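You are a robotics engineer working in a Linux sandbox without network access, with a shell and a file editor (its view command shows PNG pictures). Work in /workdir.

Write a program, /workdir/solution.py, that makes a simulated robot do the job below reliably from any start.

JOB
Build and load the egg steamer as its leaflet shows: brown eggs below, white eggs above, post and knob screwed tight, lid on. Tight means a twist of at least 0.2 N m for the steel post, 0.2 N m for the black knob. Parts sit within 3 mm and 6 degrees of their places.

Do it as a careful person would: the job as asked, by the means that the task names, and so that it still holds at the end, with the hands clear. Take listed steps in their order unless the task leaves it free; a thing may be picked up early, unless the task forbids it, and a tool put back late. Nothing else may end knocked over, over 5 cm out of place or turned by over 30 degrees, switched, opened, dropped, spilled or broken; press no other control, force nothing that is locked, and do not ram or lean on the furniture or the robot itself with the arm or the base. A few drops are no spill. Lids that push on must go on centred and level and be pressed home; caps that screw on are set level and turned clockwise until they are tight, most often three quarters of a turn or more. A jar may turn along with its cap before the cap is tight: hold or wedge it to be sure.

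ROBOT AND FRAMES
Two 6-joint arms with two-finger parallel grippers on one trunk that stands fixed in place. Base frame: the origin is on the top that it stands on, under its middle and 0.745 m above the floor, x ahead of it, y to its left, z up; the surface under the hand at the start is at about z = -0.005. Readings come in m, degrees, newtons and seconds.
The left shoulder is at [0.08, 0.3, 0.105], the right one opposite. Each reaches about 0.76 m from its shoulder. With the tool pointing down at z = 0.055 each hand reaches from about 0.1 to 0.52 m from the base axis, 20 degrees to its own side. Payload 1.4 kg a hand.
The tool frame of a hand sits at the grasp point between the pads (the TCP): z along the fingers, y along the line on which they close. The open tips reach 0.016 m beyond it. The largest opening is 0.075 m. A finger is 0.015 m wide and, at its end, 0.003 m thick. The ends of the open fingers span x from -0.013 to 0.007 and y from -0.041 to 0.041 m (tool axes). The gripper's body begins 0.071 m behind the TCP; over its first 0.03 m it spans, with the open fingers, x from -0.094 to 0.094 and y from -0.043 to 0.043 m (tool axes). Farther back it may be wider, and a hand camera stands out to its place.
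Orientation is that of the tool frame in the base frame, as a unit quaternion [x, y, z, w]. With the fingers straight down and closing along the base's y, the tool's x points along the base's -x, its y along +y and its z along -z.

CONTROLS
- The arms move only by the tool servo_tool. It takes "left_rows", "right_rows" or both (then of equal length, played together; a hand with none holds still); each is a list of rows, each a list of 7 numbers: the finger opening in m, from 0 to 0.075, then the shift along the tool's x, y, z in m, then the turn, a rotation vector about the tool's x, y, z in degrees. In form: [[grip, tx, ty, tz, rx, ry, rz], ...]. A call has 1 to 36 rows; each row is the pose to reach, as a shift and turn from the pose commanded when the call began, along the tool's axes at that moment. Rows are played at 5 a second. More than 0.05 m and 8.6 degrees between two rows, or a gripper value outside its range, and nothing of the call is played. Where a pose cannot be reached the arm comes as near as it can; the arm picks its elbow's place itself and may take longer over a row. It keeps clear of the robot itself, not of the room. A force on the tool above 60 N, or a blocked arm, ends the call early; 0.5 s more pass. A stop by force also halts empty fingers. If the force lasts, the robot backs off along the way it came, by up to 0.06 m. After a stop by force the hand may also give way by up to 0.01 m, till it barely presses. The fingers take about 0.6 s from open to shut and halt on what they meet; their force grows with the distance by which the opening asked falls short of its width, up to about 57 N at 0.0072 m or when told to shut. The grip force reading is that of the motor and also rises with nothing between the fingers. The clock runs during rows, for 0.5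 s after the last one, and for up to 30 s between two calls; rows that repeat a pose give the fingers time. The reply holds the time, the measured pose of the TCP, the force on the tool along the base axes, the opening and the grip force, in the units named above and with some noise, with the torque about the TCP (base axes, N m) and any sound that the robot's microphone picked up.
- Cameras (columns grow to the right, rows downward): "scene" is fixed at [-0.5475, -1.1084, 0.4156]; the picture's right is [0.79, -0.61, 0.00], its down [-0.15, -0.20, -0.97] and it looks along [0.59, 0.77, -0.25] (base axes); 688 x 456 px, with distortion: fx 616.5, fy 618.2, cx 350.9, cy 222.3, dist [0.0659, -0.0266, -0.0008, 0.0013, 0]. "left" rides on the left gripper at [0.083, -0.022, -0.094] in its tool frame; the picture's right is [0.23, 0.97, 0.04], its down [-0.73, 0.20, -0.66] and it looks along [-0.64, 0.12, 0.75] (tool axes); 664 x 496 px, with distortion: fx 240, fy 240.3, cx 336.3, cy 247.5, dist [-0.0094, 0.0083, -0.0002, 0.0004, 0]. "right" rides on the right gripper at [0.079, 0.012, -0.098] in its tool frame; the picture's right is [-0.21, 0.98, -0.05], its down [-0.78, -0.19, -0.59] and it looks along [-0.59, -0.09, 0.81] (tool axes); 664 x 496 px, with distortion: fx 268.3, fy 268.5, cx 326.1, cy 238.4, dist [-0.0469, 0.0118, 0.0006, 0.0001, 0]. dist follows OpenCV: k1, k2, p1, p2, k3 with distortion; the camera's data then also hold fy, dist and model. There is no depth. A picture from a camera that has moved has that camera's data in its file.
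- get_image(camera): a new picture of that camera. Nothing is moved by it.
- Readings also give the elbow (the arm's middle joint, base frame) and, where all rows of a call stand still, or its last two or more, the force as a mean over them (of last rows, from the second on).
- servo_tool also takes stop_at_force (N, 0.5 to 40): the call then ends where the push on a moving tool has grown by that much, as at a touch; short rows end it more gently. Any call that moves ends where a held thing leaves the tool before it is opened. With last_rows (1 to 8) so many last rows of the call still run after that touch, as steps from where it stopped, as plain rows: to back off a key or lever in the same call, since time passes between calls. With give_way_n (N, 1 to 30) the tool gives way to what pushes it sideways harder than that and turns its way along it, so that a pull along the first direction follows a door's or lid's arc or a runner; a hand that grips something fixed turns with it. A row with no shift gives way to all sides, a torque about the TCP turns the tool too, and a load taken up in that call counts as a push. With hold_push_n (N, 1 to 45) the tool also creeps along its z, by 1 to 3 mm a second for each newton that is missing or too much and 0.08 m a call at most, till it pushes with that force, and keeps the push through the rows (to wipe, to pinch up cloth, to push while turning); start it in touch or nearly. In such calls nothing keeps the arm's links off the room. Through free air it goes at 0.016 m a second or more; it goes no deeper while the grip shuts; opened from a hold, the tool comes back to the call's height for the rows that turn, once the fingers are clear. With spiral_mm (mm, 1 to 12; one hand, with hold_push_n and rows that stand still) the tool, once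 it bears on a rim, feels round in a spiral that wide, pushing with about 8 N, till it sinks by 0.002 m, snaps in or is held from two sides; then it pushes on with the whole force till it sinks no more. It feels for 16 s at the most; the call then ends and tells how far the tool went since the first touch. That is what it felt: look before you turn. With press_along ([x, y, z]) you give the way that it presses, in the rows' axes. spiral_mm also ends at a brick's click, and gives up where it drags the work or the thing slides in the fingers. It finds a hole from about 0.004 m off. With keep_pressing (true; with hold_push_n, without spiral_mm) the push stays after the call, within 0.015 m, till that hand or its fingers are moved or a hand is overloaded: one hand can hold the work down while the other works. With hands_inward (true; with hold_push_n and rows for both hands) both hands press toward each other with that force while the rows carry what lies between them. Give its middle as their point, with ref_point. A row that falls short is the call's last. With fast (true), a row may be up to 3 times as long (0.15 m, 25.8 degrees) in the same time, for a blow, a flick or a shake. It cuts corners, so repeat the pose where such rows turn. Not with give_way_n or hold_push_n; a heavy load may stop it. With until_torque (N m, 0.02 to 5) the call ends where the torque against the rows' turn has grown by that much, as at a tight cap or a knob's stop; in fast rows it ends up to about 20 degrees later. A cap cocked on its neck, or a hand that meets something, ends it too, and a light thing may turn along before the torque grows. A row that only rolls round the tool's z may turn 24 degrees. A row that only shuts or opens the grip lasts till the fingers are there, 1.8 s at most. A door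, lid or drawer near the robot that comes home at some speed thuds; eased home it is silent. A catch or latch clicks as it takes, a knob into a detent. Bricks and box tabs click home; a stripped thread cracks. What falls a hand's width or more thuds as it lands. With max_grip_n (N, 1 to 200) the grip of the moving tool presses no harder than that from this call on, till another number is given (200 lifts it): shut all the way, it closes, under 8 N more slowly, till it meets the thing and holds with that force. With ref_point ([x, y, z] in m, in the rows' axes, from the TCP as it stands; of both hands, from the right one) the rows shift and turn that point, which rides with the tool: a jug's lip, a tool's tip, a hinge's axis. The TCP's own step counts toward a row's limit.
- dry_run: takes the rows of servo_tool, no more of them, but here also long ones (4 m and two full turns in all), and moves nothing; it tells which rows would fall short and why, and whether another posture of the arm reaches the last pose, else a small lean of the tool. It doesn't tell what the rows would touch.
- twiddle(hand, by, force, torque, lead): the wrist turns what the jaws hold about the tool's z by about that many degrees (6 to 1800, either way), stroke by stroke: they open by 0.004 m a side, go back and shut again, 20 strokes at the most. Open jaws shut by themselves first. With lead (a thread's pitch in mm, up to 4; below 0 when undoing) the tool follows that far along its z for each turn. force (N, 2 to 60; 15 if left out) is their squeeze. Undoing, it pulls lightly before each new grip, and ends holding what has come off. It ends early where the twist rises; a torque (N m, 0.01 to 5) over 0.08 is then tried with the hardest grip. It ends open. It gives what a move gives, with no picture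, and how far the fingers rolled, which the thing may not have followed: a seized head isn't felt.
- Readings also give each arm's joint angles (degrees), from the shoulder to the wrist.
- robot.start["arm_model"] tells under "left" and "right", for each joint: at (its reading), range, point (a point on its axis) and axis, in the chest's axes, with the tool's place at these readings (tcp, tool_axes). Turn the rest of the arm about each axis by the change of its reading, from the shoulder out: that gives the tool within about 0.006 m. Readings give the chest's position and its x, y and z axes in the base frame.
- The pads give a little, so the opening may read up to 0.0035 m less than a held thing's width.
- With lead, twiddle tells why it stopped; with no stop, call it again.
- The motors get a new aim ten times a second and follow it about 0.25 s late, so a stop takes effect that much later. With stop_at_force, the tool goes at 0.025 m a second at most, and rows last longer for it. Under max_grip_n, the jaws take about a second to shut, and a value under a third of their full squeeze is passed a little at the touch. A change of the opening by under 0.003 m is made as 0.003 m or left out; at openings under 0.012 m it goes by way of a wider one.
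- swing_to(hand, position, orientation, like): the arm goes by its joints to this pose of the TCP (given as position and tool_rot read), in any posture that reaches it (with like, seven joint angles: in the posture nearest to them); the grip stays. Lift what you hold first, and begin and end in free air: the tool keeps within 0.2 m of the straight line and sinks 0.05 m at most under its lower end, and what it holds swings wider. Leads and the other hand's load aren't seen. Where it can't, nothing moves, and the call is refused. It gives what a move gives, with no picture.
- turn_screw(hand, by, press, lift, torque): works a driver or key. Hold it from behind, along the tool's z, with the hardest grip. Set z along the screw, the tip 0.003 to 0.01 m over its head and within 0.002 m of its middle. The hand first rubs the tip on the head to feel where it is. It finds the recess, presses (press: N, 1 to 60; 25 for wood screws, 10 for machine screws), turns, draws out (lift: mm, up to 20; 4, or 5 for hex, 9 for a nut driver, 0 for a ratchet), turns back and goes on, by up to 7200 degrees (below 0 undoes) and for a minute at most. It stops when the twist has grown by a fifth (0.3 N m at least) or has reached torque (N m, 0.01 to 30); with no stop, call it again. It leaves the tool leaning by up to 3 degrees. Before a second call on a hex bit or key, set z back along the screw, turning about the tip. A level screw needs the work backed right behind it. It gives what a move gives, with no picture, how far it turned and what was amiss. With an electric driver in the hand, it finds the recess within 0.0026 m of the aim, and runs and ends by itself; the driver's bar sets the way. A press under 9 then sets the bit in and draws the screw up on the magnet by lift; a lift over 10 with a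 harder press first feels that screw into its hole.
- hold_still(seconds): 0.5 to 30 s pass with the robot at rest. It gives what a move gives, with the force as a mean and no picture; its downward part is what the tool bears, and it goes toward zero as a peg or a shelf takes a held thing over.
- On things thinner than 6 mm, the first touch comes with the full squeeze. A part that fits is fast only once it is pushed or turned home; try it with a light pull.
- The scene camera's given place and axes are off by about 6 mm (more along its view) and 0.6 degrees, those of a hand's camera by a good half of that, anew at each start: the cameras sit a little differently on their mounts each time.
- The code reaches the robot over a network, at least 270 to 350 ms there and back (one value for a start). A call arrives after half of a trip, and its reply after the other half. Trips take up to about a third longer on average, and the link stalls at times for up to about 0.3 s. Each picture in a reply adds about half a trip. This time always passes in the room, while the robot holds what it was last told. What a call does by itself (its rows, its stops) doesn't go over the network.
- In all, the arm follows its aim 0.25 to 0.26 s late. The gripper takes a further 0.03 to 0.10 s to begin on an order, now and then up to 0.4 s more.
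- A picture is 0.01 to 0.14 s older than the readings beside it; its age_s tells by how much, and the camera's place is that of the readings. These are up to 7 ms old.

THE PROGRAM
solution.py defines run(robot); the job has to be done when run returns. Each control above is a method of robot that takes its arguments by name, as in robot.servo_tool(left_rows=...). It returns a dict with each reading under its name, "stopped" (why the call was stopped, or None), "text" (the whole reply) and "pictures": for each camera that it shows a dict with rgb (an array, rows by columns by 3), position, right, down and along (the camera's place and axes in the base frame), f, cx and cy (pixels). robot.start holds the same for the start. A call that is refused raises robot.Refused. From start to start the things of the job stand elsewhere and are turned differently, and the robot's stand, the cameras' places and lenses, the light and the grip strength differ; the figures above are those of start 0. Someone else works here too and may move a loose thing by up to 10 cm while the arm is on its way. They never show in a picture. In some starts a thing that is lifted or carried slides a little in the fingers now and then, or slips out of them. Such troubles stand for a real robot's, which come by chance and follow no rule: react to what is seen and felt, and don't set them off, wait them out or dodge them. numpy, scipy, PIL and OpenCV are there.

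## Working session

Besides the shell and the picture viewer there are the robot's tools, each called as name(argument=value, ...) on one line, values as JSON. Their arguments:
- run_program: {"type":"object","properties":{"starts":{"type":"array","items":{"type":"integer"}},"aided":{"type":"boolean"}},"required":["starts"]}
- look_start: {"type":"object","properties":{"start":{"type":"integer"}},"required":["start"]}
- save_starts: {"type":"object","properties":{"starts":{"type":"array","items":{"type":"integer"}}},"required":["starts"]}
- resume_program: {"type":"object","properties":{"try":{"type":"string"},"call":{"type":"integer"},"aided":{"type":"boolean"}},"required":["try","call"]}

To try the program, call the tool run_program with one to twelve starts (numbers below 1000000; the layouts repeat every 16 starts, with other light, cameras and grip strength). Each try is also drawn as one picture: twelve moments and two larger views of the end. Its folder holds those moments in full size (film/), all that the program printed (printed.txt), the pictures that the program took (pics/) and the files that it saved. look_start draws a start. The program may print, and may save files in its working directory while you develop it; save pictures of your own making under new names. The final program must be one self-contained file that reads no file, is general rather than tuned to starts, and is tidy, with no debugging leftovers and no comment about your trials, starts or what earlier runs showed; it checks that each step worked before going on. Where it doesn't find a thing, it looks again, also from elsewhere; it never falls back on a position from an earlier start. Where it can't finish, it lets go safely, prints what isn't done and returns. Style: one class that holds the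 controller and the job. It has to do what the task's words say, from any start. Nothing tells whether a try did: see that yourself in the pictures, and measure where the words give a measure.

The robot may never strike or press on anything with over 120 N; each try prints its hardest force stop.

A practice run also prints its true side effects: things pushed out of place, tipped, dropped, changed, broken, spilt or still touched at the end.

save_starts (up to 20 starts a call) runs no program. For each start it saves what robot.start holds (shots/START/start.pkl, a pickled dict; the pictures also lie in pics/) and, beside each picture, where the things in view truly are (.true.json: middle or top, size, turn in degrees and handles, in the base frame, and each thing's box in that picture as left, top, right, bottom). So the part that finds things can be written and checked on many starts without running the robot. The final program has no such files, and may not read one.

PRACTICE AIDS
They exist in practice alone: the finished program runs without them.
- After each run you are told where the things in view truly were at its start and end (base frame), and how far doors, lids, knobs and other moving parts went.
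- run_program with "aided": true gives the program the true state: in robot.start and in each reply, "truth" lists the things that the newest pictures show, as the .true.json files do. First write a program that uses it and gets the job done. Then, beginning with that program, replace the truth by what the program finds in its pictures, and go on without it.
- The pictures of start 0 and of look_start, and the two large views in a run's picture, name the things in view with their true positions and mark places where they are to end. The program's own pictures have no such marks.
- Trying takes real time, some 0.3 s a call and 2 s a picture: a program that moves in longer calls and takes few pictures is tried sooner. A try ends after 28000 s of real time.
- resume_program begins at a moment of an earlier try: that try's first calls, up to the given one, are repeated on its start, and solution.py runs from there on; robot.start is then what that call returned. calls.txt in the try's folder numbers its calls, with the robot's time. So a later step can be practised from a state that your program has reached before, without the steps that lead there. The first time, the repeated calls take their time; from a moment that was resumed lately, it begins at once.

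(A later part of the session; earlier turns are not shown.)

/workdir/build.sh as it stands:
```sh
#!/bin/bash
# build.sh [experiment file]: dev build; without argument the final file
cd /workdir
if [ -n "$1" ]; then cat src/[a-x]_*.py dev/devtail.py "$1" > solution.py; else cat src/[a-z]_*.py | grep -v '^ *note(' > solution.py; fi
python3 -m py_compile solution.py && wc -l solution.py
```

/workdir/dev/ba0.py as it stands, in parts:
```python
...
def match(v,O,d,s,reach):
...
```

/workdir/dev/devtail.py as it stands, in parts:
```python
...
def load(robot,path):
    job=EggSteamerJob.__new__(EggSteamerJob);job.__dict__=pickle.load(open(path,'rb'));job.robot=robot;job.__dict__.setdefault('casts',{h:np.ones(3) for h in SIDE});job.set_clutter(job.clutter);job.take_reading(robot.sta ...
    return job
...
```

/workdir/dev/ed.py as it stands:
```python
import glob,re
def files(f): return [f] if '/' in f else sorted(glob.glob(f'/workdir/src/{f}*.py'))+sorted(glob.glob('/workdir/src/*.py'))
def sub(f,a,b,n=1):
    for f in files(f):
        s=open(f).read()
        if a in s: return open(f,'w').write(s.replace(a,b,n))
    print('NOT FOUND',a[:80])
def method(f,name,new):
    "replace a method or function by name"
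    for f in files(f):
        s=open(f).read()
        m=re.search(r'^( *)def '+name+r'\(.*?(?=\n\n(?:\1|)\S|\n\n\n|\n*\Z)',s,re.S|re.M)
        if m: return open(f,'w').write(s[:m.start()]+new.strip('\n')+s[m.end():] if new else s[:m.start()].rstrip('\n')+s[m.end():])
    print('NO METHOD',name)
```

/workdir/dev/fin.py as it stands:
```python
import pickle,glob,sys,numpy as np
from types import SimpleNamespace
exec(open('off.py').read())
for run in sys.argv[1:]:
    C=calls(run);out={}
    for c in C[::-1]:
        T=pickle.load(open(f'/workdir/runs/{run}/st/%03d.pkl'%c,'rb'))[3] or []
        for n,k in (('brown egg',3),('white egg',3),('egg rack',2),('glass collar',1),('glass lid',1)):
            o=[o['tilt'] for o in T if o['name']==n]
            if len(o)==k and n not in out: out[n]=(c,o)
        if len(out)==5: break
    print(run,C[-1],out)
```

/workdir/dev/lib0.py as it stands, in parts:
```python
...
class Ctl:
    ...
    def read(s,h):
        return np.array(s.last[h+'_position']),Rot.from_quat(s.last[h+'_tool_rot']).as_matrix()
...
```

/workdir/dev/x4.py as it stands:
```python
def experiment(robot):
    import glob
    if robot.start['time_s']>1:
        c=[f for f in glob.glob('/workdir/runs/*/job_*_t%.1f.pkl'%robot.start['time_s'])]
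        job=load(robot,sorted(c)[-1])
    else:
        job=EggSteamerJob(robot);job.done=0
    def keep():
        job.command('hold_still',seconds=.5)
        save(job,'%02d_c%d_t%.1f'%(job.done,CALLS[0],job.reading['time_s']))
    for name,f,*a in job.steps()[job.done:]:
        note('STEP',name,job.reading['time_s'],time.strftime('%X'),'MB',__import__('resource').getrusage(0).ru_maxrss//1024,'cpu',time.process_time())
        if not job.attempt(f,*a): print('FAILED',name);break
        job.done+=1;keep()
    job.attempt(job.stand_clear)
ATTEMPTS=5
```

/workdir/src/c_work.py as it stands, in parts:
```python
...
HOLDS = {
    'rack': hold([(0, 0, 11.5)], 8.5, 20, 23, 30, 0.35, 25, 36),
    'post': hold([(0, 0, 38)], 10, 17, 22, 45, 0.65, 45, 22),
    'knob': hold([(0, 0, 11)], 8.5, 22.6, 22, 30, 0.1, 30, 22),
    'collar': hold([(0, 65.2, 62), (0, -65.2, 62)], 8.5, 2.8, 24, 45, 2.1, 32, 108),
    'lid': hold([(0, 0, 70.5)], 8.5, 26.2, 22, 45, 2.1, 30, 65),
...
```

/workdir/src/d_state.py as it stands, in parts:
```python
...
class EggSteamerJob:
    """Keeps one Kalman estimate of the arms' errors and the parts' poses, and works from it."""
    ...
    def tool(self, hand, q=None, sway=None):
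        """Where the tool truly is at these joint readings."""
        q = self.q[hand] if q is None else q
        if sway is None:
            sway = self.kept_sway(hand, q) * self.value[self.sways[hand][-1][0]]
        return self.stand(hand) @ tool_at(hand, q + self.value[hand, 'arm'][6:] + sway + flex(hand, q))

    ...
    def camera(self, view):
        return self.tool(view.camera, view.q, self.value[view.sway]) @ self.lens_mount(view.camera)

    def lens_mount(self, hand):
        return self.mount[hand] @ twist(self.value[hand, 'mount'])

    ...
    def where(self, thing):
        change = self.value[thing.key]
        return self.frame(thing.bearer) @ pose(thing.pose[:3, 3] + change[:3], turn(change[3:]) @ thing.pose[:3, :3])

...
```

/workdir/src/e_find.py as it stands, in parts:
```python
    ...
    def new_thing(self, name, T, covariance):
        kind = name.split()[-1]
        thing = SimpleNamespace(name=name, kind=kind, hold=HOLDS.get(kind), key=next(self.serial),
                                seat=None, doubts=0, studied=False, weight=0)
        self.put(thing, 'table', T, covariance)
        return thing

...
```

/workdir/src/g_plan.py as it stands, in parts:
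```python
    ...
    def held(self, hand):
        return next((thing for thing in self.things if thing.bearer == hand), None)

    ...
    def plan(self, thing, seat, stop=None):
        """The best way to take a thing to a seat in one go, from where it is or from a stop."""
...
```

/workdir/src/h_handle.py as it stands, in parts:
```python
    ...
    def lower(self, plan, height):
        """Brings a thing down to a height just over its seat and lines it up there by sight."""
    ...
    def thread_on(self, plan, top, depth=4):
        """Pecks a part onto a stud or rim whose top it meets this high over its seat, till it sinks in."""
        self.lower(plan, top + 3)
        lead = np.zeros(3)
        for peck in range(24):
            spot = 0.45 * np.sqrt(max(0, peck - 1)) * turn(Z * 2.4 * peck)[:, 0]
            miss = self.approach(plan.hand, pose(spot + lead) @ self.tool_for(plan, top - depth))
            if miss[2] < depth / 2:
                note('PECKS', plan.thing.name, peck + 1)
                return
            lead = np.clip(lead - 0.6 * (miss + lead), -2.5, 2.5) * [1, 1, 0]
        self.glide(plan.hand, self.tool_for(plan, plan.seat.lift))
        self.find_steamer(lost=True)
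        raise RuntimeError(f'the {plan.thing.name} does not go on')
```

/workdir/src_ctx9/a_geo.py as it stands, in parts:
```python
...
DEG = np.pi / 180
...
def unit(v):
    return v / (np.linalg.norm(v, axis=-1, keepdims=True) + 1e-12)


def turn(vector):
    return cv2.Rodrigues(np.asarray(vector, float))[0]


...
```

```bash
cd /workdir; cat > dev/pk.py <<'E'
exec(open('off.py').read())
import re
for f in sorted(glob.glob('/workdir/runs/0[2-9]*/notes.txt')):
    run=f.split('/')[-2]
    if run<'026': continue
    L=open(f).read().split('\n');name=None;look=None;miss=[]
    for l in L:
        m=re.match(r'(\d+) PICK (\w+ \w+) (\w+) \S+ lean (\S+)',l)
        if m: name,hand,lean=m[2],m[3],m[4]
        m=re.match(r'(\d+) look ',l)
        if m: look=int(m[1]);miss=[]
        m=re.match(r'\d+ approach \[(.*?)\]',l)
        if m: miss.append([float(x) for x in m[1].split()])
        m=re.match(r'\d+ (PECKS (steel post|black knob) (\d+)|TROUBLE the (steel post|black knob) does not go on)',l)
        if m and name==sys.argv[1]:
            n=int(m[3]) if m[3] else 99
            try:
                d,c,sway,truth=pickle.load(open(f'/workdir/runs/{run}/st/%03d.pkl'%look,'rb'))
            except Exception: continue
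            j=EggSteamerJob.__new__(EggSteamerJob);j.__dict__=d;t=j.held(c)
            if not t: continue
            cam=(j.tool(c)@j.lens_mount(c))[:3,3];s=unit(j.where(t)[:3,3]-cam);u=unit(s*[1,1,0]);w=np.cross(Z,u)
            p=min(n,24)-1;spot=.45*np.sqrt(max(0,p-1))*turn(Z*2.4*p)[:,0]
            M=np.array(miss[-min(n,24):]);e=spot+M[-1]
            print(run,lean,'n',n,'elev %.0f'%(np.arcsin(-s[2])/DEG),'final along %.1f across %.1f'%(e@u,e@w),'meanmiss %.1f %.1f'%(M.mean(0)@u,M.mean(0)@w))
E
cd dev; OMP_NUM_THREADS=1 python3 pk.py "steel post"; OMP_NUM_THREADS=1 python3 pk.py "black knob" | awk '$4>3'
```

```text
026_start47 50.00 n 1 elev 78 final along 1.0 across -0.9 meanmiss 1.0 -0.9
026_start50 64.00 n 1 elev 4 final along -0.8 across 0.3 meanmiss -0.8 0.3
026_start53 64.00 n 8 elev 9 final along -0.6 across -0.1 meanmiss 0.2 0.7
026_start54 60.00 n 2 elev 73 final along -0.5 across -0.4 meanmiss -0.6 0.7
026_start56 64.00 n 6 elev 8 final along 0.4 across -0.6 meanmiss 0.6 -0.3
026_start59 60.00 n 7 elev 73 final along -1.0 across -0.0 meanmiss -0.4 0.4
029_start63 60.00 n 1 elev 72 final along 0.8 across -0.1 meanmiss 0.8 -0.1
029_start64 60.00 n 1 elev 73 final along -0.7 across -1.1 meanmiss -0.7 -1.1
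029_start65 60.00 n 1 elev 72 final along -0.1 across 0.3 meanmiss -0.1 0.3
029_start66 64.00 n 4 elev 6 final along -0.1 across 0.3 meanmiss -0.7 0.5
029_start71 64.00 n 8 elev 7 final along -1.1 across -0.7 meanmiss 0.8 -1.2
029_start76 50.00 n 1 elev 76 final along -0.3 across -0.4 meanmiss -0.3 -0.4
032_start72 64.00 n 2 elev 3 final along -0.2 across 0.5 meanmiss 0.6 0.4
032_start73 64.00 n 2 elev 7 final along -0.8 across 0.0 meanmiss -0.2 -0.1
032_start75 60.00 n 1 elev 73 final along -0.7 across -0.3 meanmiss -0.7 -0.3
032_start84 64.00 n 1 elev 6 final along 0.4 across 0.3 meanmiss 0.4 0.3
032_start92 50.00 n 4 elev 78 final along -0.0 across 0.6 meanmiss 0.3 0.5
032_start94 64.00 n 2 elev 12 final along 1.7 across 0.2 meanmiss 1.8 0.4
038_start101 64.00 n 8 elev 6 final along -1.1 across -0.6 meanmiss 0.6 -1.0
038_start103 64.00 n 3 elev 7 final along -0.9 across -0.3 meanmiss 0.2 -0.2
038_start104 64.00 n 3 elev 8 final along -0.6 across 0.4 meanmiss 1.0 0.5
038_start111 60.00 n 11 elev 72 final along -1.1 across -0.5 meanmiss 0.9 -0.4
038_start75 64.00 n 1 elev 7 final along -0.2 across -0.9 meanmiss -0.2 -0.9
038_start94 64.00 n 8 elev 7 final along -0.4 across -1.4 meanmiss 1.7 -0.6
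043_start103 64.00 n 3 elev 7 final along 0.7 across -0.1 meanmiss 1.8 -0.3
043_start108 58.00 n 10 elev 9 final along -1.3 across -0.6 meanmiss 0.5 0.4
043_start110 64.00 n 14 elev 7 final along 0.0 across -1.7 meanmiss 0.6 -0.0
043_start91 64.00 n 2 elev 12 final along -0.9 across -0.4 meanmiss -0.9 -0.0
043_start94 64.00 n 1 elev 9 final along -1.6 across -1.5 meanmiss -1.6 -1.5
043_start98 60.00 n 1 elev 72 final along -0.4 across -0.5 meanmiss -0.4 -0.5
048_start108 50.00 n 1 elev 78 final along 0.0 across -0.5 meanmiss 0.0 -0.5
048_start66 64.00 n 1 elev 6 final along 0.8 across 0.0 meanmiss 0.8 0.0
051_start300 50.00 n 2 elev 77 final along 0.3 across -0.1 meanmiss 0.9 0.1
051_start302 64.00 n 5 elev 5 final along -0.8 across 1.6 meanmiss 1.0 1.3
051_start403 64.00 n 1 elev 6 final along -0.2 across 0.3 meanmiss -0.2 0.3
051_start404 64.00 n 1 elev 6 final along 0.6 across -0.8 meanmiss 0.6 -0.8
051_start406 50.00 n 1 elev 81 final along 0.0 across 0.9 meanmiss 0.0 0.9
051_start409 64.00 n 2 elev 6 final along -1.3 across 0.5 meanmiss -0.1 0.9
054_start499 64.00 n 99 elev 1 final along -1.1 across -0.4 meanmiss 1.5 -0.1
054_start499 64.00 n 99 elev 0 final along -2.0 across -0.3 meanmiss 0.9 -0.3
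054_start499 64.00 n 99 elev 0 final along -1.2 across 0.1 meanmiss 0.8 0.5
054_start499 64.00 n 19 elev 1 final along -1.9 across -0.7 meanmiss 1.1 -0.0
054_start501 64.00 n 3 elev 8 final along -0.8 across -0.4 meanmiss -0.3 -0.2
054_start503 64.00 n 4 elev 5 final along 0.7 across -0.6 meanmiss 0.8 -0.2
054_start504 64.00 n 2 elev 6 final along 0.8 across 0.3 meanmiss 1.2 0.4
054_start505 64.00 n 1 elev 6 final along 0.3 across -0.2 meanmiss 0.3 -0.2
054_start509 64.00 n 16 elev 4 final along -1.0 across 0.0 meanmiss 1.0 -0.3
029_start65 24.00 n 8 elev 32 final along -0.7 across -1.1 meanmiss -0.0 -0.1
029_start66 24.00 n 7 elev 29 final along -0.0 across -0.9 meanmiss 1.2 -0.9
032_start73 32.00 n 5 elev 25 final along 0.6 across 0.2 meanmiss 0.8 0.3
032_start92 24.00 n 7 elev 33 final along -0.9 across 1.2 meanmiss 0.5 0.6
032_start94 32.00 n 5 elev 24 final along -0.3 across -0.4 meanmiss 0.6 -0.4
038_start101 16.00 n 5 elev 40 final along -0.5 across 0.1 meanmiss 0.4 0.1
038_start103 24.00 n 5 elev 32 final along -0.5 across -0.4 meanmiss -0.0 -0.2
038_start75 16.00 n 5 elev 38 final along -0.1 across -1.2 meanmiss 1.0 -0.5
038_start94 32.00 n 7 elev 24 final along -1.1 across 0.1 meanmiss -0.0 -0.3
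043_start110 32.00 n 7 elev 23 final along -0.8 across 0.4 meanmiss 0.0 0.6
043_start94 32.00 n 5 elev 25 final along -0.6 across -0.9 meanmiss 1.1 0.1
051_start302 32.00 n 5 elev 24 final along -0.8 across 0.0 meanmiss 0.8 0.4
051_start409 24.00 n 8 elev 30 final along -1.8 across 0.3 meanmiss -0.0 1.0
054_start509 24.00 n 6 elev 30 final along 0.2 across 1.1 meanmiss 0.2 1.5
```

```bash
cd /workdir/dev && sed -e 's/steel post|black knob/steel post|black knob|egg rack|glass lid|glass collar/g' -e 's/M=np.array(miss\[-min(n,24):\]);e=spot+M\[-1\]/M=np.array(miss[-min(n,24):]);lead=np.zeros(3)\n            for mm in M[:-1]: lead=np.clip(lead-.6*(mm+lead),-2.5,2.5)\n            e=spot+M[-1]+lead/' pk.py > pk2.py; export OMP_NUM_THREADS=1; for n in "steel post" "black knob" "egg rack" "glass collar" "glass lid"; do echo "== $n"; python3 pk2.py "$n" > /tmp/o.txt; python3 - <<'E'
import numpy as np
R=np.array([[float(l.split()[i]) for i in (3,5,8,10)] for l in open('/tmp/o.txt')]);R=R[R[:,0]<99]
for nm,m in (('level',R[:,1]<50),('steep',R[:,1]>=50)):
  for k,mm in (('first',R[:,0]==1),('later',R[:,0]>1)):
    S=R[m&mm]
    if len(S): print(nm,k,len(S),'elev %.0f n %.1f'%(S[:,1].mean(),S[:,0].mean()),'along %.2f+-%.2f across %.2f+-%.2f'%(S[:,2].mean(),S[:,2].std(),S[:,3].mean(),S[:,3].std()))
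E
done
```

```text
== steel post
level first 8 elev 6 n 1.0 along -0.09+-0.75 across -0.31+-0.64
level later 22 elev 7 n 6.1 along -1.31+-0.99 across -0.20+-0.39
steep first 9 elev 75 n 1.0 along -0.04+-0.56 across -0.29+-0.57
steep later 5 elev 75 n 5.2 along -0.70+-0.51 across -0.32+-0.60
== black knob
level first 19 elev 35 n 1.0 along -0.03+-0.53 across -0.09+-0.41
level later 24 elev 30 n 4.5 along -0.78+-0.71 across -0.27+-0.43
steep first 1 elev 75 n 1.0 along 0.10+-0.00 across 0.00+-0.00
== egg rack
level first 63 elev 39 n 1.0 along -0.02+-0.43 across -0.17+-0.48
level later 17 elev 38 n 3.2 along 0.02+-0.85 across -0.66+-0.60
steep first 4 elev 53 n 1.0 along -0.33+-0.51 across -0.20+-0.37
== glass collar
level first 37 elev 39 n 1.0 along -0.03+-0.49 across -0.29+-0.53
level later 5 elev 39 n 5.0 along -1.24+-0.26 across -0.78+-1.07
== glass lid
level first 36 elev 42 n 1.0 along -0.29+-0.88 across -0.20+-0.53
level later 3 elev 42 n 2.0 along 0.30+-0.36 across -0.53+-0.45
```

```bash
cd /workdir && PYTHONPATH=dev python3 - <<'E'
from ed import *
sub('h','''        """Pecks a part onto a stud or rim whose top it meets this high over its seat, till it sinks in."""
        self.lower(plan, top + 3)
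        lead = np.zeros(3)
        for peck in range(24):
            spot = 0.45 * np.sqrt(max(0, peck - 1)) * turn(Z * 2.4 * peck)[:, 0]
''','''        """Pecks a part onto a stud or rim whose top it meets this high over its seat, till it sinks in.

        The pecks spiral out, farthest along the camera's line of sight, of which the pictures tell least."""
        self.lower(plan, top + 3)
        lead, sight = np.zeros(3), unit((self.where(plan.thing) - self.camera(self.latest))[:3, 3]) * [1, 1, 0]
        for peck in range(32):
            spot = 0.45 * np.sqrt(max(0, peck - 1)) * turn(Z * 2.4 * peck)[:, 0]
            spot += sight * (spot @ sight - 0.8 * (peck > 0))
''')
E
./build.sh dev/x4.py; grep "PICK\|LEAN\|STEP" runs/054_start504/notes.txt | cut -c1-90 | head -70
```

```text
2240 solution.py
2 STEP finding the parts 2.90 13:19:16 MB 143 cpu 1.49
42 STEP the lower rack 124.10 13:22:53 MB 321 cpu 59.58
42 PICK egg rack right 0.04 lean 8.00 
70 STEP setting the post on its stud 171.10 13:23:39 MB 321 cpu 63.15
73 PICK steel post right 4.33 lean 90.00 RELAY
101 PICK steel post right 0.30 lean 64.00 
133 STEP tightening the post 279.00 13:25:14 MB 321 cpu 70.20
306 STEP finding the lower rack's holes 596.00 13:30:40 MB 321 cpu 73.88
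342 STEP a brown egg 742.40 13:32:12 MB 321 cpu 87.20
356 PICK brown egg right 0.15 lean 16.00 
387 STEP a brown egg 858.70 13:33:42 MB 321 cpu 104.29
387 PICK brown egg left 3.12 lean 50.00 
415 STEP a brown egg 918.90 13:34:27 MB 321 cpu 107.26
415 PICK brown egg left 5.75 lean 75.00 
449 PICK brown egg left 1.78 lean 34.00 
459 PICK brown egg left 1.42 lean 34.00 
486 STEP standing the brown eggs upright 1100.80 13:36:43 MB 321 cpu 128.80
500 LEAN [4 4 3 4] 3.4/3 2.3/0 2.5/3 ov 491
500 PICK brown egg right 0.11 lean 8.00 
544 LEAN [2 4 3 4] 3.0/3 0.6/0 0.9/1 ov 531
545 STEP the collar 1269.60 13:38:37 MB 321 cpu 140.20
545 PICK glass collar right 0.28 lean 24.00 
575 STEP the upper rack 1324.30 13:39:25 MB 321 cpu 143.74
575 PICK egg rack left 0.23 lean 24.00 
608 STEP setting the knob on the post 1388.30 13:40:20 MB 321 cpu 146.91
608 PICK black knob right 0.15 lean 16.00 
637 STEP tightening the knob 1445.90 13:41:09 MB 321 cpu 150.92
714 STEP finding the upper rack's holes 1717.40 13:45:51 MB 321 cpu 152.58
727 STEP a white egg 1766.80 13:46:21 MB 321 cpu 157.71
738 PICK white egg right 0.21 lean 24.00 
767 STEP a white egg 1867.90 13:47:40 MB 321 cpu 170.23
769 PICK white egg left 0.39 lean 16.00 
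802 STEP a white egg 1937.00 13:48:41 MB 321 cpu 176.97
802 PICK white egg right 5.59 lean 52.00 
839 PICK white egg right 4.48 lean 64.00 
882 PICK white egg right 4.84 lean 64.00 
918 PICK white egg right 0.60 lean 32.00 
948 STEP standing the white eggs upright 2275.60 13:54:37 MB 321 cpu 215.62
960 LEAN [0 4 3 4] 7.7/7 0.7/0 8.8/9 ov 950
960 PICK white egg right 0.26 lean 24.00 
988 PICK white egg right 0.75 lean 32.00 
1030 LEAN [1 3 3 4] 1.1/1 5.4/5 0.3/0 ov 1017
1030 PICK white egg right 0.21 lean 24.00 
1072 LEAN [3 2 4 4] 3.4/1 0.6/0 0.5/0 ov 1060
1073 STEP the lid 2593.90 13:58:32 MB 321 cpu 235.71
1073 PICK glass lid right 0.40 lean 32.00 
```

run_program(starts=[499,512,513,514,523,527], aided=true)

```text
start 499: the program ran to its end; ended at 2215 s after 811 calls; force stops 0; side effects: none; picture: runs/055_start499/film.png
truly, at the start (base frame, m): steamer base middle [0.212, -0.042, 0.022], turned -42.0 degrees; egg rack middle [0.25, -0.307, 0.001], turned -88.0 degrees; glass collar middle [0.459, -0.336, 0.032], turned 69.0 degrees; egg rack middle [0.484, 0.066, 0.001], turned 16.0 degrees; glass lid middle [0.45, -0.113, 0.033], turned -178.0 degrees; brown egg middle [0.325, 0.311, 0.021], turned 76.0 degrees; brown egg middle [0.485, 0.223, 0.021], turned -109.0 degrees; brown egg middle [0.345, 0.081, 0.027], turned 18.0 degrees; white egg middle [0.14, -0.291, 0.014], turned 167.0 degrees; white egg middle [0.196, 0.147, 0.021], turned 179.0 degrees; white egg middle [0.278, 0.086, 0.027], turned 158.0 degrees; steel post middle [0.262, -0.465, 0.003], turned -53.0 degrees; black knob middle [0.203, -0.163, 0.006], turned 110.0 degrees; egg holder middle [0.316, 0.151, 0.002], turned -94.0 degrees; purple topping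 pot middle [0.294, -0.563, 0.019], turned 125.0 degrees; yellow topping pot middle [0.208, -0.511, 0.019], turned 35.0 degrees
truly, at the end (base frame, m): steamer base middle [0.212, -0.042, 0.022], turned -43.0 degrees; egg rack middle [0.212, -0.043, 0.034], turned 17.0 degrees; glass collar middle [0.212, -0.041, 0.063], turned 137.0 degrees; egg rack middle [0.212, -0.042, 0.101], turned 12.0 degrees; glass lid middle [0.212, -0.04, 0.134], turned -150.0 degrees; brown egg middle [0.176, -0.034, 0.047], turned 151.0 degrees; brown egg middle [0.237, -0.015, 0.046], turned 47.0 degrees; brown egg middle [0.223, -0.078, 0.046], turned 6.0 degrees; white egg middle [0.177, -0.031, 0.114], turned -139.0 degrees; white egg middle [0.239, -0.018, 0.114], turned 163.0 degrees; white egg middle [0.219, -0.078, 0.114], turned -161.0 degrees; steel post middle [0.212, -0.042, 0.08], turned 151.0 degrees; black knob middle [0.212, -0.042, 0.121], turned -61.0 degrees; yellow topping pot middle [0.208, -0.511, 0.019], turned 35.0 degrees; purple topping pot middle [0.294, -0.563, 0.019], turned 125.0 degrees; red topping pot middle [0.212, -0.674, 0.019], turned 58.0 degrees
Trouble: The truth value of an array with more than one element is ambiguous. Use a.any() or a.all()
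Trouble: The truth value of an array with more than one element is ambiguous. Use a.any() or a.all()
Trouble: The truth value of an array with more than one element is ambiguous. Use a.any() or a.all()

start 512: the program ran to its end; ended at 1663 s after 717 calls; force stops 0; side effects: none; picture: runs/055_start512/film.png
truly, at the start (base frame, m): steamer base middle [0.257, -0.12, 0.024], turned -97.0 degrees; egg rack middle [-0.031, -0.42, 0.003], turned 178.0 degrees; glass collar middle [0.385, -0.366, 0.033], turned 71.0 degrees; egg rack middle [0.489, 0.176, 0.003], turned 0.0 degrees; glass lid middle [0.412, -0.139, 0.034], turned -102.0 degrees; brown egg middle [0.289, 0.192, 0.029], turned -137.0 degrees; brown egg middle [0.132, -0.06, 0.022], turned -162.0 degrees; brown egg middle [0.354, 0.253, 0.022], turned 16.0 degrees; white egg middle [0.43, 0.058, 0.022], turned -68.0 degrees; white egg middle [0.135, 0.083, 0.022], turned 117.0 degrees; white egg middle [0.476, -0.052, 0.022], turned 20.0 degrees; steel post middle [0.335, -0.493, 0.005], turned 71.0 degrees; black knob middle [0.251, -0.423, 0.008], turned -108.0 degrees; egg holder middle [0.309, 0.12, 0.004], turned -102.0 degrees; egg steamer leaflet middle [0.637, -0.219, 0.126], turned -102.0 degrees; yellow topping pot middle [0.16, -0.565, 0.02], turned 71.0 degrees
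truly, at the end (base frame, m): steamer base middle [0.258, -0.119, 0.024], turned -98.0 degrees; egg rack middle [0.258, -0.12, 0.035], turned -98.0 degrees; glass collar middle [0.258, -0.119, 0.064], turned 125.0 degrees; egg rack middle [0.258, -0.119, 0.102], turned -110.0 degrees; glass lid middle [0.259, -0.119, 0.134], turned -112.0 degrees; brown egg middle [0.281, -0.091, 0.048], turned -176.0 degrees; brown egg middle [0.272, -0.153, 0.048], turned 65.0 degrees; brown egg middle [0.222, -0.115, 0.048], turned 67.0 degrees; white egg middle [0.265, -0.155, 0.114], turned -81.0 degrees; white egg middle [0.224, -0.107, 0.114], turned -164.0 degrees; white egg middle [0.286, -0.096, 0.114], turned 41.0 degrees; steel post middle [0.258, -0.119, 0.081], turned 40.0 degrees; black knob middle [0.258, -0.119, 0.122], turned 3.0 degrees; yellow topping pot middle [0.16, -0.565, 0.02], turned 71.0 degrees; red topping pot middle [0.076, -0.626, 0.02], turned 129.0 degrees; purple topping pot middle [0.15, -0.635, 0.02], turned 113.0 degrees

start 513: the program ran to its end; ended at 1839 s after 771 calls; force stops 0; side effects: none; picture: runs/055_start513/film.png
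truly, at the start (base frame, m): steamer base middle [0.244, -0.176, 0.028], turned 5.0 degrees; egg rack middle [0.298, -0.374, 0.004], turned -89.0 degrees; glass collar middle [0.492, -0.154, 0.038], turned 82.0 degrees; egg rack middle [0.454, 0.02, 0.004], turned -90.0 degrees; glass lid middle [0.473, -0.389, 0.039], turned 89.0 degrees; brown egg middle [0.104, 0.091, 0.026], turned -149.0 degrees; brown egg middle [0.131, -0.06, 0.026], turned 70.0 degrees; brown egg middle [0.158, 0.013, 0.026], turned 176.0 degrees; white egg middle [0.488, 0.156, 0.026], turned 115.0 degrees; white egg middle [0.373, 0.252, 0.026], turned 48.0 degrees; white egg middle [0.181, 0.118, 0.026], turned -113.0 degrees; steel post middle [0.242, -0.528, 0.006], turned 135.0 degrees; black knob middle [0.39, -0.527, 0.01], turned 54.0 degrees; egg holder middle [0.292, 0.077, 0.005], turned -88.0 degrees; egg steamer leaflet middle [0.685, -0.158, 0.126], turned -88.0 degrees; purple topping pot middle [0.341, -0.643, 0.021], turned 118.0 degrees
truly, at the end (base frame, m): steamer base middle [0.246, -0.177, 0.028], turned 0.0 degrees; egg rack middle [0.247, -0.177, 0.04], turned -1.0 degrees; glass collar middle [0.246, -0.176, 0.073], turned 79.0 degrees; egg rack middle [0.246, -0.177, 0.114], turned -129.0 degrees; glass lid middle [0.245, -0.177, 0.15], turned 152.0 degrees; brown egg middle [0.246, -0.217, 0.054], turned -151.0 degrees; brown egg middle [0.283, -0.157, 0.054], turned 30.0 degrees; brown egg middle [0.213, -0.156, 0.054], turned -140.0 degrees; white egg middle [0.24, -0.217, 0.128], turned 111.0 degrees; white egg middle [0.215, -0.151, 0.128], turned 41.0 degrees; white egg middle [0.284, -0.163, 0.128], turned -112.0 degrees; steel post middle [0.246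, -0.177, 0.091], turned -147.0 degrees; black knob middle [0.246, -0.177, 0.136], turned 126.0 degrees; yellow topping pot middle [0.231, -0.613, 0.021], turned 81.0 degrees; purple topping pot middle [0.341, -0.643, 0.021], turned 118.0 degrees; red topping pot middle [0.261, -0.753, 0.021], turned 121.0 degrees

start 514: the program ran to its end; ended at 1975 s after 843 calls; force stops 0; side effects: none; picture: runs/055_start514/film.png
truly, at the start (base frame, m): steamer base middle [0.278, 0.126, 0.028], turned -117.0 degrees; egg rack middle [0.158, -0.081, 0.007], turned 179.0 degrees; glass collar middle [0.483, -0.19, 0.038], turned 110.0 degrees; egg rack middle [0.448, 0.32, 0.007], turned 169.0 degrees; glass lid middle [0.469, 0.134, 0.039], turned -175.0 degrees; brown egg middle [0.197, 0.308, 0.027], turned 178.0 degrees; brown egg middle [0.426, 0.469, 0.027], turned 158.0 degrees; brown egg middle [0.138, 0.193, 0.027], turned 17.0 degrees; white egg middle [0.248, 0.533, 0.027], turned -159.0 degrees; white egg middle [0.318, 0.382, 0.033], turned -96.0 degrees; steel post middle [0.246, -0.235, 0.009], turned 99.0 degrees; black knob middle [0.097, 0.001, 0.012], turned -34.0 degrees; purple topping pot middle [0.345, -0.342, 0.025], turned 107.0 degrees; egg holder middle [0.285, 0.38, 0.008], turned -86.0 degrees; red topping pot middle [0.308, -0.434, 0.025], turned 81.0 degrees; bamboo turntable middle [0.466, -0.477, 0.017], turned -96.0 degrees
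truly, at the end (base frame, m): steamer base middle [0.283, 0.122, 0.028], turned -129.0 degrees; egg rack middle [0.283, 0.123, 0.107], turned -138.0 degrees; glass collar middle [0.284, 0.123, 0.069], turned 150.0 degrees; egg rack middle [0.283, 0.122, 0.04], turned 111.0 degrees; glass lid middle [0.283, 0.124, 0.14], turned -173.0 degrees; brown egg middle [0.278, 0.085, 0.053], turned 28.0 degrees; brown egg middle [0.318, 0.135, 0.053], turned 31.0 degrees; white egg middle [0.319, 0.13, 0.12], turned 132.0 degrees; white egg middle [0.272, 0.087, 0.12], turned 141.0 degrees; white egg middle [0.258, 0.15, 0.12], turned -49.0 degrees; black knob middle [0.283, 0.122, 0.127], turned -21.0 degrees; yellow topping pot middle [0.198, -0.343, 0.025], turned 67.0 degrees; green topping pot middle [0.213, -0.539, 0.025], turned 53.0 degrees; red topping pot middle [0.308, -0.434, 0.025], turned 81.0 degrees; egg holder middle [0.285, 0.379, 0.008], turned -86.0 degrees; blue topping pot middle [0.32, -0.526, 0.025], turned 36.0 degrees
Trouble: the steel post does not go on

start 523: the program ran to its end; ended at 2044 s after 851 calls; force stops 0; side effects: none; picture: runs/055_start523/film.png
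truly, at the start (base frame, m): steamer base middle [0.318, 0.22, 0.025], turned -85.0 degrees; egg rack middle [0.288, -0.009, 0.001], turned -99.0 degrees; glass collar middle [0.451, -0.007, 0.035], turned 101.0 degrees; egg rack middle [0.546, 0.528, 0.001], turned -131.0 degrees; glass lid middle [0.483, 0.184, 0.036], turned -122.0 degrees; brown egg middle [0.15, 0.244, 0.023], turned 24.0 degrees; brown egg middle [0.157, 0.62, 0.023], turned 35.0 degrees; brown egg middle [0.379, 0.646, 0.023], turned 103.0 degrees; white egg middle [0.105, 0.468, 0.023], turned 48.0 degrees; white egg middle [0.198, 0.339, 0.023], turned 95.0 degrees; white egg middle [0.5, 0.388, 0.023], turned 118.0 degrees; steel post middle [0.104, 0.022, 0.003], turned -95.0 degrees; black knob middle [0.277, -0.148, 0.007], turned 145.0 degrees; purple topping pot middle [0.326, -0.226, 0.018], turned 44.0 degrees; bamboo turntable middle [0.483, -0.333, 0.008], turned -125.0 degrees; red topping pot middle [0.259, -0.279, 0.018], turned 65.0 degrees
truly, at the end (base frame, m): steamer base middle [0.317, 0.221, 0.025], turned -85.0 degrees; egg rack middle [0.316, 0.22, 0.038], turned -86.0 degrees; glass collar middle [0.316, 0.22, 0.07], turned 116.0 degrees; egg rack middle [0.317, 0.22, 0.112], turned 145.0 degrees; glass lid middle [0.316, 0.221, 0.148], turned -74.0 degrees; white egg middle [0.34, 0.253, 0.125], turned -27.0 degrees; white egg middle [0.334, 0.183, 0.125], turned -7.0 degrees; white egg middle [0.277, 0.224, 0.126], turned 86.0 degrees; black knob middle [0.317, 0.221, 0.134], turned -66.0 degrees; blue topping pot middle [0.25, -0.358, 0.018], turned 70.0 degrees; egg holder middle [0.32, 0.491, 0.002], turned -93.0 degrees; red topping pot middle [0.259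, -0.279, 0.018], turned 65.0 degrees; carousel base middle [0.298, -0.577, 0.026], turned -151.0 degrees; yellow topping pot middle [0.2, -0.212, 0.018], turned 82.0 degrees; purple topping pot middle [0.326, -0.226, 0.018], turned 44.0 degrees; brass ring middle [0.4, -0.57, -0.001], turned 87.0 degrees

start 527: the simulator could not run this start; take another
```

```bash
cd /workdir; cd dev; python3 fin.py 055_start499 055_start512 055_start513 055_start514 055_start523; cd ..; for r in runs/055_*; do echo $r $(grep "TIGHT\|TROUBLE\|PECKS\|RELOC" $r/notes.txt | cut -d' ' -f2- | sed 's/glass \|steel \|black \|egg //' | cut -c1-40 | tr '\n' ';'); done; grep -m1 -B12 -A25 "TROUBLE The truth" runs/055_start499/notes.txt | grep -v EGGS | cut -c1-170
```

```text
055_start499 806 {'brown egg': (806, [1, 1, 2]), 'white egg': (806, [1, 1, 0]), 'egg rack': (806, [0, 0]), 'glass collar': (806, [0]), 'glass lid': (806, [0])}
055_start512 712 {'brown egg': (712, [0, 1, 0]), 'white egg': (712, [3, 1, 0]), 'egg rack': (712, [0, 0]), 'glass collar': (712, [0]), 'glass lid': (712, [0])}
055_start513 766 {'brown egg': (766, [1, 1, 1]), 'white egg': (766, [3, 0, 0]), 'egg rack': (766, [0, 0]), 'glass collar': (766, [0]), 'glass lid': (766, [0])}
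055_start514 838 {'brown egg': (838, [0, 1, 0]), 'white egg': (838, [0, 0, 0]), 'egg rack': (838, [0, 0]), 'glass collar': (838, [0]), 'glass lid': (838, [0])}
055_start523 846 {'brown egg': (846, [0, 3, 2]), 'white egg': (846, [2, 2, 0]), 'egg rack': (846, [0, 0]), 'glass collar': (846, [0]), 'glass lid': (846, [0])}
runs/055_start499 PECKS rack 1;PECKS post 2;TIGHT post 0.38;PECKS collar 1;PECKS rack 1;PECKS knob 2;TIGHT knob 0.32;RELOCATE white [456. 52.65 10.62] 0;TROUBLE The truth value of an array with;RELOCATE white [456. 52.65 10.62] 0;TROUBLE The truth value of an array with;RELOCATE white [456. 52.65 10.62] 0;TROUBLE The truth value of an array with;PECKS lid 1;
runs/055_start512 PECKS rack 1;PECKS post 2;TIGHT post 0.31;PECKS collar 1;PECKS rack 1;PECKS knob 1;TIGHT knob 0.33;PECKS lid 1;
runs/055_start513 RELOCATE rack [ 299.45 -374.55 2.24] ;PECKS rack 2;PECKS post 1;TIGHT post 0.30;PECKS collar 1;PECKS rack 1;PECKS knob 2;TIGHT knob 0.31;PECKS lid 1;
runs/055_start514 PECKS rack 2;TROUBLE the post does not go on ;PECKS post 17;TIGHT post 0.31;PECKS collar 1;PECKS rack 1;PECKS knob 1;TIGHT knob 0.31;PECKS lid 1;
runs/055_start523 PECKS rack 1;PECKS post 1;TIGHT post 0.31;RELOCATE brown [160.07 622.02 22.54] 0;PECKS collar 1;PECKS rack 1;PECKS knob 1;TIGHT knob 0.32;PECKS lid 1;
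runs/055_start527 PECKS rack 1;PECKS post 1;TIGHT post 0.33;RELOCATE brown [ 25.62 173.74 21. ] 0;
661   est glass lid [ 450.03 -111.86   32.96] z0 -5.3 tilt 0.0 true ([450.0, -113.0, 33.0], 0, -178.0, [-6.0, 73.0])
661 path 0 156.56 True True
663  sight white egg 0.30 0.55 1.00 3.30
663  sight white egg 2.50 0.52 1.00 2.12
663  sight white egg 8 0.63 1.00 0.51
663  sight white egg 9 0.63 1.00 0.24
663 look right [None, None]
663   est white egg [456.    52.65  10.62] z0 10.6 tilt 154.6 true ([456.0, 58.0, 14.0], 96, -25.0, [-13.0, 41.0])
663   est glass lid [ 450.03 -111.86   32.96] z0 -5.3 tilt 0.0 true ([450.0, -113.0, 33.0], 0, -178.0, [-6.0, 73.0])
663 RELOCATE white egg [456.    52.65  10.62] 0
663 TROUBLE The truth value of an array with more than one element is ambiguous. Use a.any() or a.all() Traceback (most recent call last):
  File "solution.py", line 2135, in attempt
    step(*arguments)
    ~~~~^^^^^^^^^^^^
  File "solution.py", line 2053, in load_egg
    plan = self.fetch(name, seats)
  File "solution.py", line 1888, in fetch
    if not self.pick(self.errand):
           ~~~~~~~~~^^^^^^^^^^^^^
  File "solution.py", line 1761, in pick
    if not self.inspect(hand, thing, close=not rise):
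           ~~~~~~~~~~~~^^^^^^^^^^^^^^^^^^^^^^^^^^^^^
  File "solution.py", line 1746, in inspect
    self.relocate(other, keep=other is not thing)
    ~~~~~~~~~~~~~^^^^^^^^^^^^^^^^^^^^^^^^^^^^^^^^
  File "solution.py", line 1638, in relocate
    self.things.remove(thing)
    ~~~~~~~~~~~~~~~~~~^^^^^^^
ValueError: The truth value of an array with more than one element is ambiguous. Use a.any() or a.all()

665 path 0 117.98 True True
666 PICK white egg right 19.16 lean 127.16 RELAY
666 path 0 62.95 True True
```

```bash
cd /workdir && grep -m1 -B62 -A60 "TROUBLE the steel" runs/055_start514/notes.txt | grep -v "EGGS\| sight" | sed 's/ dq .* F/ F/' | cut -c1-150
```

```text
88 look right [True, True, True]
88   est steel post [279.21 124.87 100.02] z0 64.8 tilt 1.1 true ([278.0, 123.0, 105.0], 0, -138.0, [67.0, 144.0])
88   est steamer base [277.31 125.53  19.03] z0 -1.1 tilt 0.0 true ([278.0, 126.0, 28.0], 0, -117.0, [0.0, 57.0])
88   est egg rack [277.21 125.33  36.91] z0 31.9 tilt 0.1 true ([278.0, 125.0, 40.0], 0, 122.0, [32.0, 48.0])
89 glide [ 0.29 -0.19 -3.25] F [0.9, 3.6, -0.4]
90 approach [-0.02 -0.74 -2.05] F [0.4, 1.0, 1.2]
91 approach [0.55 0.16 0.61] F [-1.6, 1.8, 0.0]
92 look right [True, True, True]
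92   est steel post [276.75 126.39  96.09] z0 60.9 tilt 0.2 true ([275.0, 125.0, 101.0], 1, -137.0, [63.0, 140.0])
92   est steamer base [277.78 124.92  19.08] z0 -1.0 tilt 0.0 true ([278.0, 126.0, 28.0], 0, -117.0, [0.0, 57.0])
92   est egg rack [277.56 124.69  36.94] z0 31.9 tilt 0.1 true ([278.0, 125.0, 40.0], 0, 122.0, [32.0, 48.0])
93 approach [-0.56 -0.76 -0.28] F [-0.8, 0.9, 2.2]
94 approach [ 0.19 -0.91 -1.61] F [-1.0, -2.8, -2.4]
95 approach [-0.23  0.64 -0.95] F [-0.2, 0.0, -0.5]
96 approach [1.18 0.14 1.21] F [-0.9, 0.9, 0.8]
97 approach [0.1  1.02 0.8 ] F [-0.9, -0.3, 0.7]
98 approach [-0.55  0.06  3.3 ] F [-0.4, 2.7, 1.6]
99 approach [-0.42 -0.63  3.27] F [-0.6, -2.1, 0.9]
100 approach [-0.25 -0.91  3.37] F [-0.5, 0.7, 2.0]
101 approach [-0.27 -0.13  5.96] F [-1.4, -0.8, 1.3]
102 approach [ 0.16 -0.08  5.94] F [-0.4, -1.5, 2.1]
103 approach [0.5  1.24 5.76] F [-0.3, -0.2, -0.3]
104 approach [-0.92  0.61  5.98] F [-1.8, -1.5, 0.8]
105 approach [0.34 0.3  5.94] F [-0.8, -0.3, 1.7]
106 approach [ 0.29 -0.13  5.52] F [-0.8, 0.9, 2.2]
107 approach [ 0.67 -0.2   6.08] F [-1.2, 0.9, 1.3]
108 approach [0.88 1.11 5.66] F [0.1, 1.1, 2.0]
109 approach [1.17 1.22 5.66] F [-0.9, 0.7, 2.1]
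110 approach [-0.31  0.53  5.91] F [-0.5, 0.6, 2.7]
111 approach [0.09 0.77 5.78] F [-0.7, 0.7, 1.4]
112 approach [-0.05  0.77  5.86] F [-0.7, 1.2, 1.5]
113 approach [0.23 0.14 5.8 ] F [-0.7, -0.1, 1.7]
114 approach [-1.57  1.42  5.68] F [-1.2, -1.2, 2.6]
115 approach [ 0.08 -0.19  5.82] F [-0.6, 2.0, 2.1]
116 approach [-0.08  0.73  5.7 ] F [-1.1, -1.5, 0.3]
117 approach [-0.3   1.03  5.64] F [-1.3, -0.9, 1.5]
118 approach [-0.13 -0.08  6.03] F [0.1, 1.3, 1.7]
119 approach [-0.39  0.75  5.27] F [0.1, 0.3, 0.8]
120 approach [-0.5   0.78  5.69] F [-0.8, 0.1, 1.9]
121 approach [ 0.17 -0.18  6.2 ] F [-0.7, 0.5, 1.6]
122 approach [ 0.27 -0.21  5.26] F [0.1, 2.0, 0.9]
123 approach [0.49 1.16 5.59] F [-0.9, 0.5, 2.3]
124 approach [-0.27  1.23  3.6 ] F [-2.0, -2.3, -1.2]
125 approach [0.62 1.66 5.42] F [-0.9, -0.9, 1.7]
126 approach [0.42 1.16 5.64] F [-0.5, 2.0, 2.1]
127 approach [-0.62 -0.33  2.58] F [-1.3, 1.4, 0.8]
128 approach [0.11 0.68 5.68] F [-0.5, -0.9, 1.0]
129 approach [0.48 0.47 5.6 ] F [-1.6, -1.0, 1.4]
130 glide [ 0.11 -2.97 -5.26] F [-0.6, 0.6, -4.1]
130 path 0 1732.06 True True
132 path 0 1058.07 True True
135 path 0 440.02 True True
137 path 0 690.55 True True
139 rethink steamer base [0.6  0.49 0.22]
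139 TROUBLE the steel post does not go on 
141 path 0 154.89 True True
142 path 0 637.93 True True
143 path 0 1727.64 True True
146 look right [True, True, True]
146   est steel post [278.63 120.83  99.83] z0 64.6 tilt 0.8 true ([276.0, 119.0, 105.0], 1, -131.0, [66.0, 144.0])
146   est steamer base [277.11 123.51  19.15] z0 -1.0 tilt 0.0 true ([277.0, 124.0, 28.0], 0, -117.0, [0.0, 57.0])
146   est egg rack [276.84 123.2   37.04] z0 32.0 tilt 0.1 true ([277.0, 123.0, 40.0], 0, 122.0, [32.0, 48.0])
147 glide [-0.67 -1.1  -3.7 ] F [0.6, -2.4, -1.7]
148 approach [-0.08 -1.28 -0.02] F [0.2, 0.6, 0.6]
149 approach [ 1.14 -0.11  0.4 ] F [0.6, 0.7, 0.9]
150 approach [-0.92 -1.16  0.16] F [-0.8, 1.4, 0.3]
151 approach [0.38 0.91 1.39] F [-0.7, -1.0, 0.8]
152 look right [True, True, True]
152   est steel post [277.29 124.45  97.1 ] z0 61.9 tilt 0.3 true ([273.0, 124.0, 102.0], 1, -131.0, [63.0, 141.0])
152   est steamer base [278.83 122.42  19.12] z0 -1.0 tilt 0.0 true ([277.0, 124.0, 28.0], 0, -117.0, [0.0, 57.0])
152   est egg rack [278.52 122.04  37.01] z0 32.0 tilt 0.1 true ([277.0, 123.0, 40.0], 0, 122.0, [32.0, 48.0])
153 approach [-1.13  0.14 -1.07] F [-0.1, 2.3, 0.5]
154 approach [-0.34 -1.1  -0.64] F [0.9, 2.1, 1.5]
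155 approach [ 0.47 -0.8   0.8 ] F [-0.6, 0.8, 1.8]
156 approach [ 0.56  1.29 -1.5 ] F [-1.2, -1.4, 0.6]
157 approach [-0.79  0.68  0.56] F [-0.9, 0.1, 0.4]
158 approach [0.08 1.46 3.06] F [-1.4, 0.8, 0.9]
159 approach [1.   0.65 2.98] F [-0.6, 0.4, 2.0]
160 approach [-0.27 -0.26  3.08] F [-2.1, -0.2, 1.6]
161 approach [-0.27 -0.1   2.97] F [-0.5, 0.3, 0.6]
162 approach [0.26 0.38 2.94] F [-0.3, 0.0, 2.3]
163 approach [ 0.2  -0.56  3.02] F [-1.1, 0.5, 1.4]
164 approach [-0.39  1.49  3.09] F [-0.8, 2.1, 1.2]
165 approach [0.01 1.34 2.93] F [-0.6, 0.8, 3.0]
166 approach [0.52 0.96 2.61] F [-0.3, 0.3, 1.5]
167 approach [0.51 0.07 3.18] F [-1.3, 0.1, 0.2]
168 approach [0.04 1.6  3.07] F [-0.8, -2.0, 1.2]
169 approach [-0.27  0.82  2.89] F [0.3, 0.5, 1.0]
170 approach [0.41 0.83 2.68] F [-0.4, -1.0, 0.6]
171 approach [-0.09  0.15  2.85] F [-0.2, 0.7, 1.3]
172 approach [0.78 0.12 2.78] F [-1.9, -2.6, 0.8]
173 approach [-0.02  0.8   2.71] F [-1.4, 2.2, 1.6]
174 approach [0.76 0.63 1.72] F [-0.3, 1.0, 1.5]
174 PECKS steel post 17
175 glide [1.33 1.85 3.89] F [-0.4, 0.8, 1.7]
175 ONSTUD [2.66 0.94 5.01]
178 glide [0.64 1.73 0.14] F [-0.7, -0.7, -2.0]
179 look right [None, None, True]
179   est steamer base [278.58 122.65  19.09] z0 -1.0 tilt 0.0 true ([277.0, 124.0, 28.0], 0, -117.0, [0.0, 57.0])
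```

```bash
cd /workdir && PYTHONPATH=dev python3 - <<'E'
from ed import *
sub('e','''SimpleNamespace(name=name, kind=kind, hold=HOLDS.get(kind), key=next(self.serial),''','''SimpleNamespace(key=next(self.serial), name=name, kind=kind, hold=HOLDS.get(kind),''')
E
awk '$1>=72 && $1<=92 || $1==146 || $1==152' runs/055_start514/notes.txt | grep "sight\|PICK\|est steel\|gripped" | cut -c1-150; grep -h ONSTUD runs/05[145]*/notes.txt | cut -d' ' -f3- | paste - - 
```

```text
75  sight steel post 0.30 0.63 1.00 1.40
75  sight steel post 2.50 0.63 1.00 0.36
75  sight steel post 8 0.63 1.00 0.14
75   est steel post [ 246.84 -238.25    8.16] z0 10.4 tilt 93.6 true ([246.0, -235.0, 9.0], 93, 99.0, [-5.0, 23.0])
77  sight steel post 0.30 0.72 1.00 0.62
77  sight steel post 2.50 0.72 1.00 0.17
77  sight steel post 8 0.72 1.00 0.09
77   est steel post [ 246.91 -238.28    8.22] z0 10.4 tilt 93.6 true ([246.0, -235.0, 9.0], 93, 99.0, [-5.0, 23.0])
81  sight steel post 0.30 0.66 1.00 0.52
81  sight steel post 2.50 0.66 1.00 0.23
81  sight steel post 8 0.66 1.00 0.20
81   est steel post [ 246.88 -238.24    8.15] z0 10.4 tilt 93.6 true ([246.0, -235.0, 9.0], 93, 99.0, [-5.0, 23.0])
84 gripped 16.60 17.11 45.40
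86  sight steel post 0.30 0.64 0.72 0.68
86  sight steel post 2.50 0.64 0.64 0.25
86  sight steel post 8 0.61 0.76 0.15
86   est steel post [ 248.05 -237.93   34.1 ] z0 36.8 tilt 94.4 true ([248.0, -234.0, 34.0], 93, 49.0, [20.0, 49.0])
88  sight steel post 0.30 0.56 0.72 0.46
88  sight steel post 2.50 0.67 0.62 0.51
88  sight steel post 8 0.67 0.76 0.39
88  sight steamer base 0.30 0.89 0.49 1.07
88  sight egg rack 0.30 0.86 0.82 2.65
88  sight egg rack 2.50 0.85 0.82 0.53
88  sight egg rack 8 0.85 0.82 0.36
88   est steel post [279.21 124.87 100.02] z0 64.8 tilt 1.1 true ([278.0, 123.0, 105.0], 0, -138.0, [67.0, 144.0])
92  sight steel post 0.30 0.67 0.72 0.08
92  sight steel post 2.50 0.68 0.63 0.09
92  sight steel post 8 0.69 0.76 0.01
92  sight steamer base 0.30 0.87 0.63 7.95
92  sight steamer base 2.50 0.87 0.63 0.75
92  sight steamer base 8 0.87 0.63 0.12
92  sight egg rack 0.30 0.89 0.83 1.82
92   est steel post [276.75 126.39  96.09] z0 60.9 tilt 0.2 true ([275.0, 125.0, 101.0], 1, -137.0, [63.0, 140.0])
146  sight steel post 0.30 0.51 0.74 1.05
146  sight steel post 2.50 0.71 0.64 1.80
146  sight steel post 8 0.71 0.76 0.18
146  sight steamer base 0.30 0.91 0.45 2.78
146  sight egg rack 0.30 0.88 0.81 1.51
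146   est steel post [278.63 120.83  99.83] z0 64.6 tilt 0.8 true ([276.0, 119.0, 105.0], 1, -131.0, [66.0, 144.0])
152  sight steel post 0.30 0.71 0.76 0.12
152  sight steel post 2.50 0.71 0.66 0.08
152  sight steel post 8 0.71 0.76 0.02
152  sight steamer base 0.30 0.81 0.53 4.23
152  sight steamer base 2.50 0.91 0.52 1.08
152  sight steamer base 8 0.91 0.52 0.44
152  sight egg rack 0.30 0.86 0.83 0.96
152  sight egg rack 2.50 0.86 0.83 0.13
152  sight egg rack 8 0.86 0.83 0.08
152   est steel post [277.29 124.45  97.1 ] z0 61.9 tilt 0.3 true ([273.0, 124.0, 102.0], 1, -131.0, [63.0, 141.0])
[ 0.07 -0.5   5.53]	[ 0.15 -0.5   6.15]
[-1.07  0.45  2.36]	[-0.73 -0.13  6.11]
[0.03 0.73 4.04]	[0.48 0.08 5.99]
[ 0.84 -0.35  2.01]	[0.05 0.36 6.37]
[-0.11  0.55  4.41]	[-0.25  0.1   5.87]
[-1.46  0.68  3.68]	[-1.43  0.04  6.56]
[-0.17  1.29  2.43]	[ 0.15 -0.13  4.91]
[-0.52  0.22  2.5 ]	[-0.26  0.21  6.71]
[ 0.38 -0.65  2.54]	[-0.54 -0.39  5.02]
[ 0.1  -0.12  1.86]	[0.14 1.13 5.32]
[ 0.69 -0.96  2.46]	[ 0.2  -0.37  6.25]
[0.16 1.1  2.33]	[-0.81 -0.21  6.4 ]
[-0.16 -0.55  2.55]	[-0.24  1.05  4.83]
[-0.13  0.22  3.83]	[ 0.15 -1.18  5.07]
[0.54 0.13 4.  ]	[-0.82  0.29  7.  ]
[2.66 0.94 5.01]	[0.46 0.02 7.23]
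[-0.27 -0.25  2.61]	[0.51 0.36 5.85]
[-0.2  -0.07  2.89]	
```

View /workdir/runs/055_start514/ov/152.jpg

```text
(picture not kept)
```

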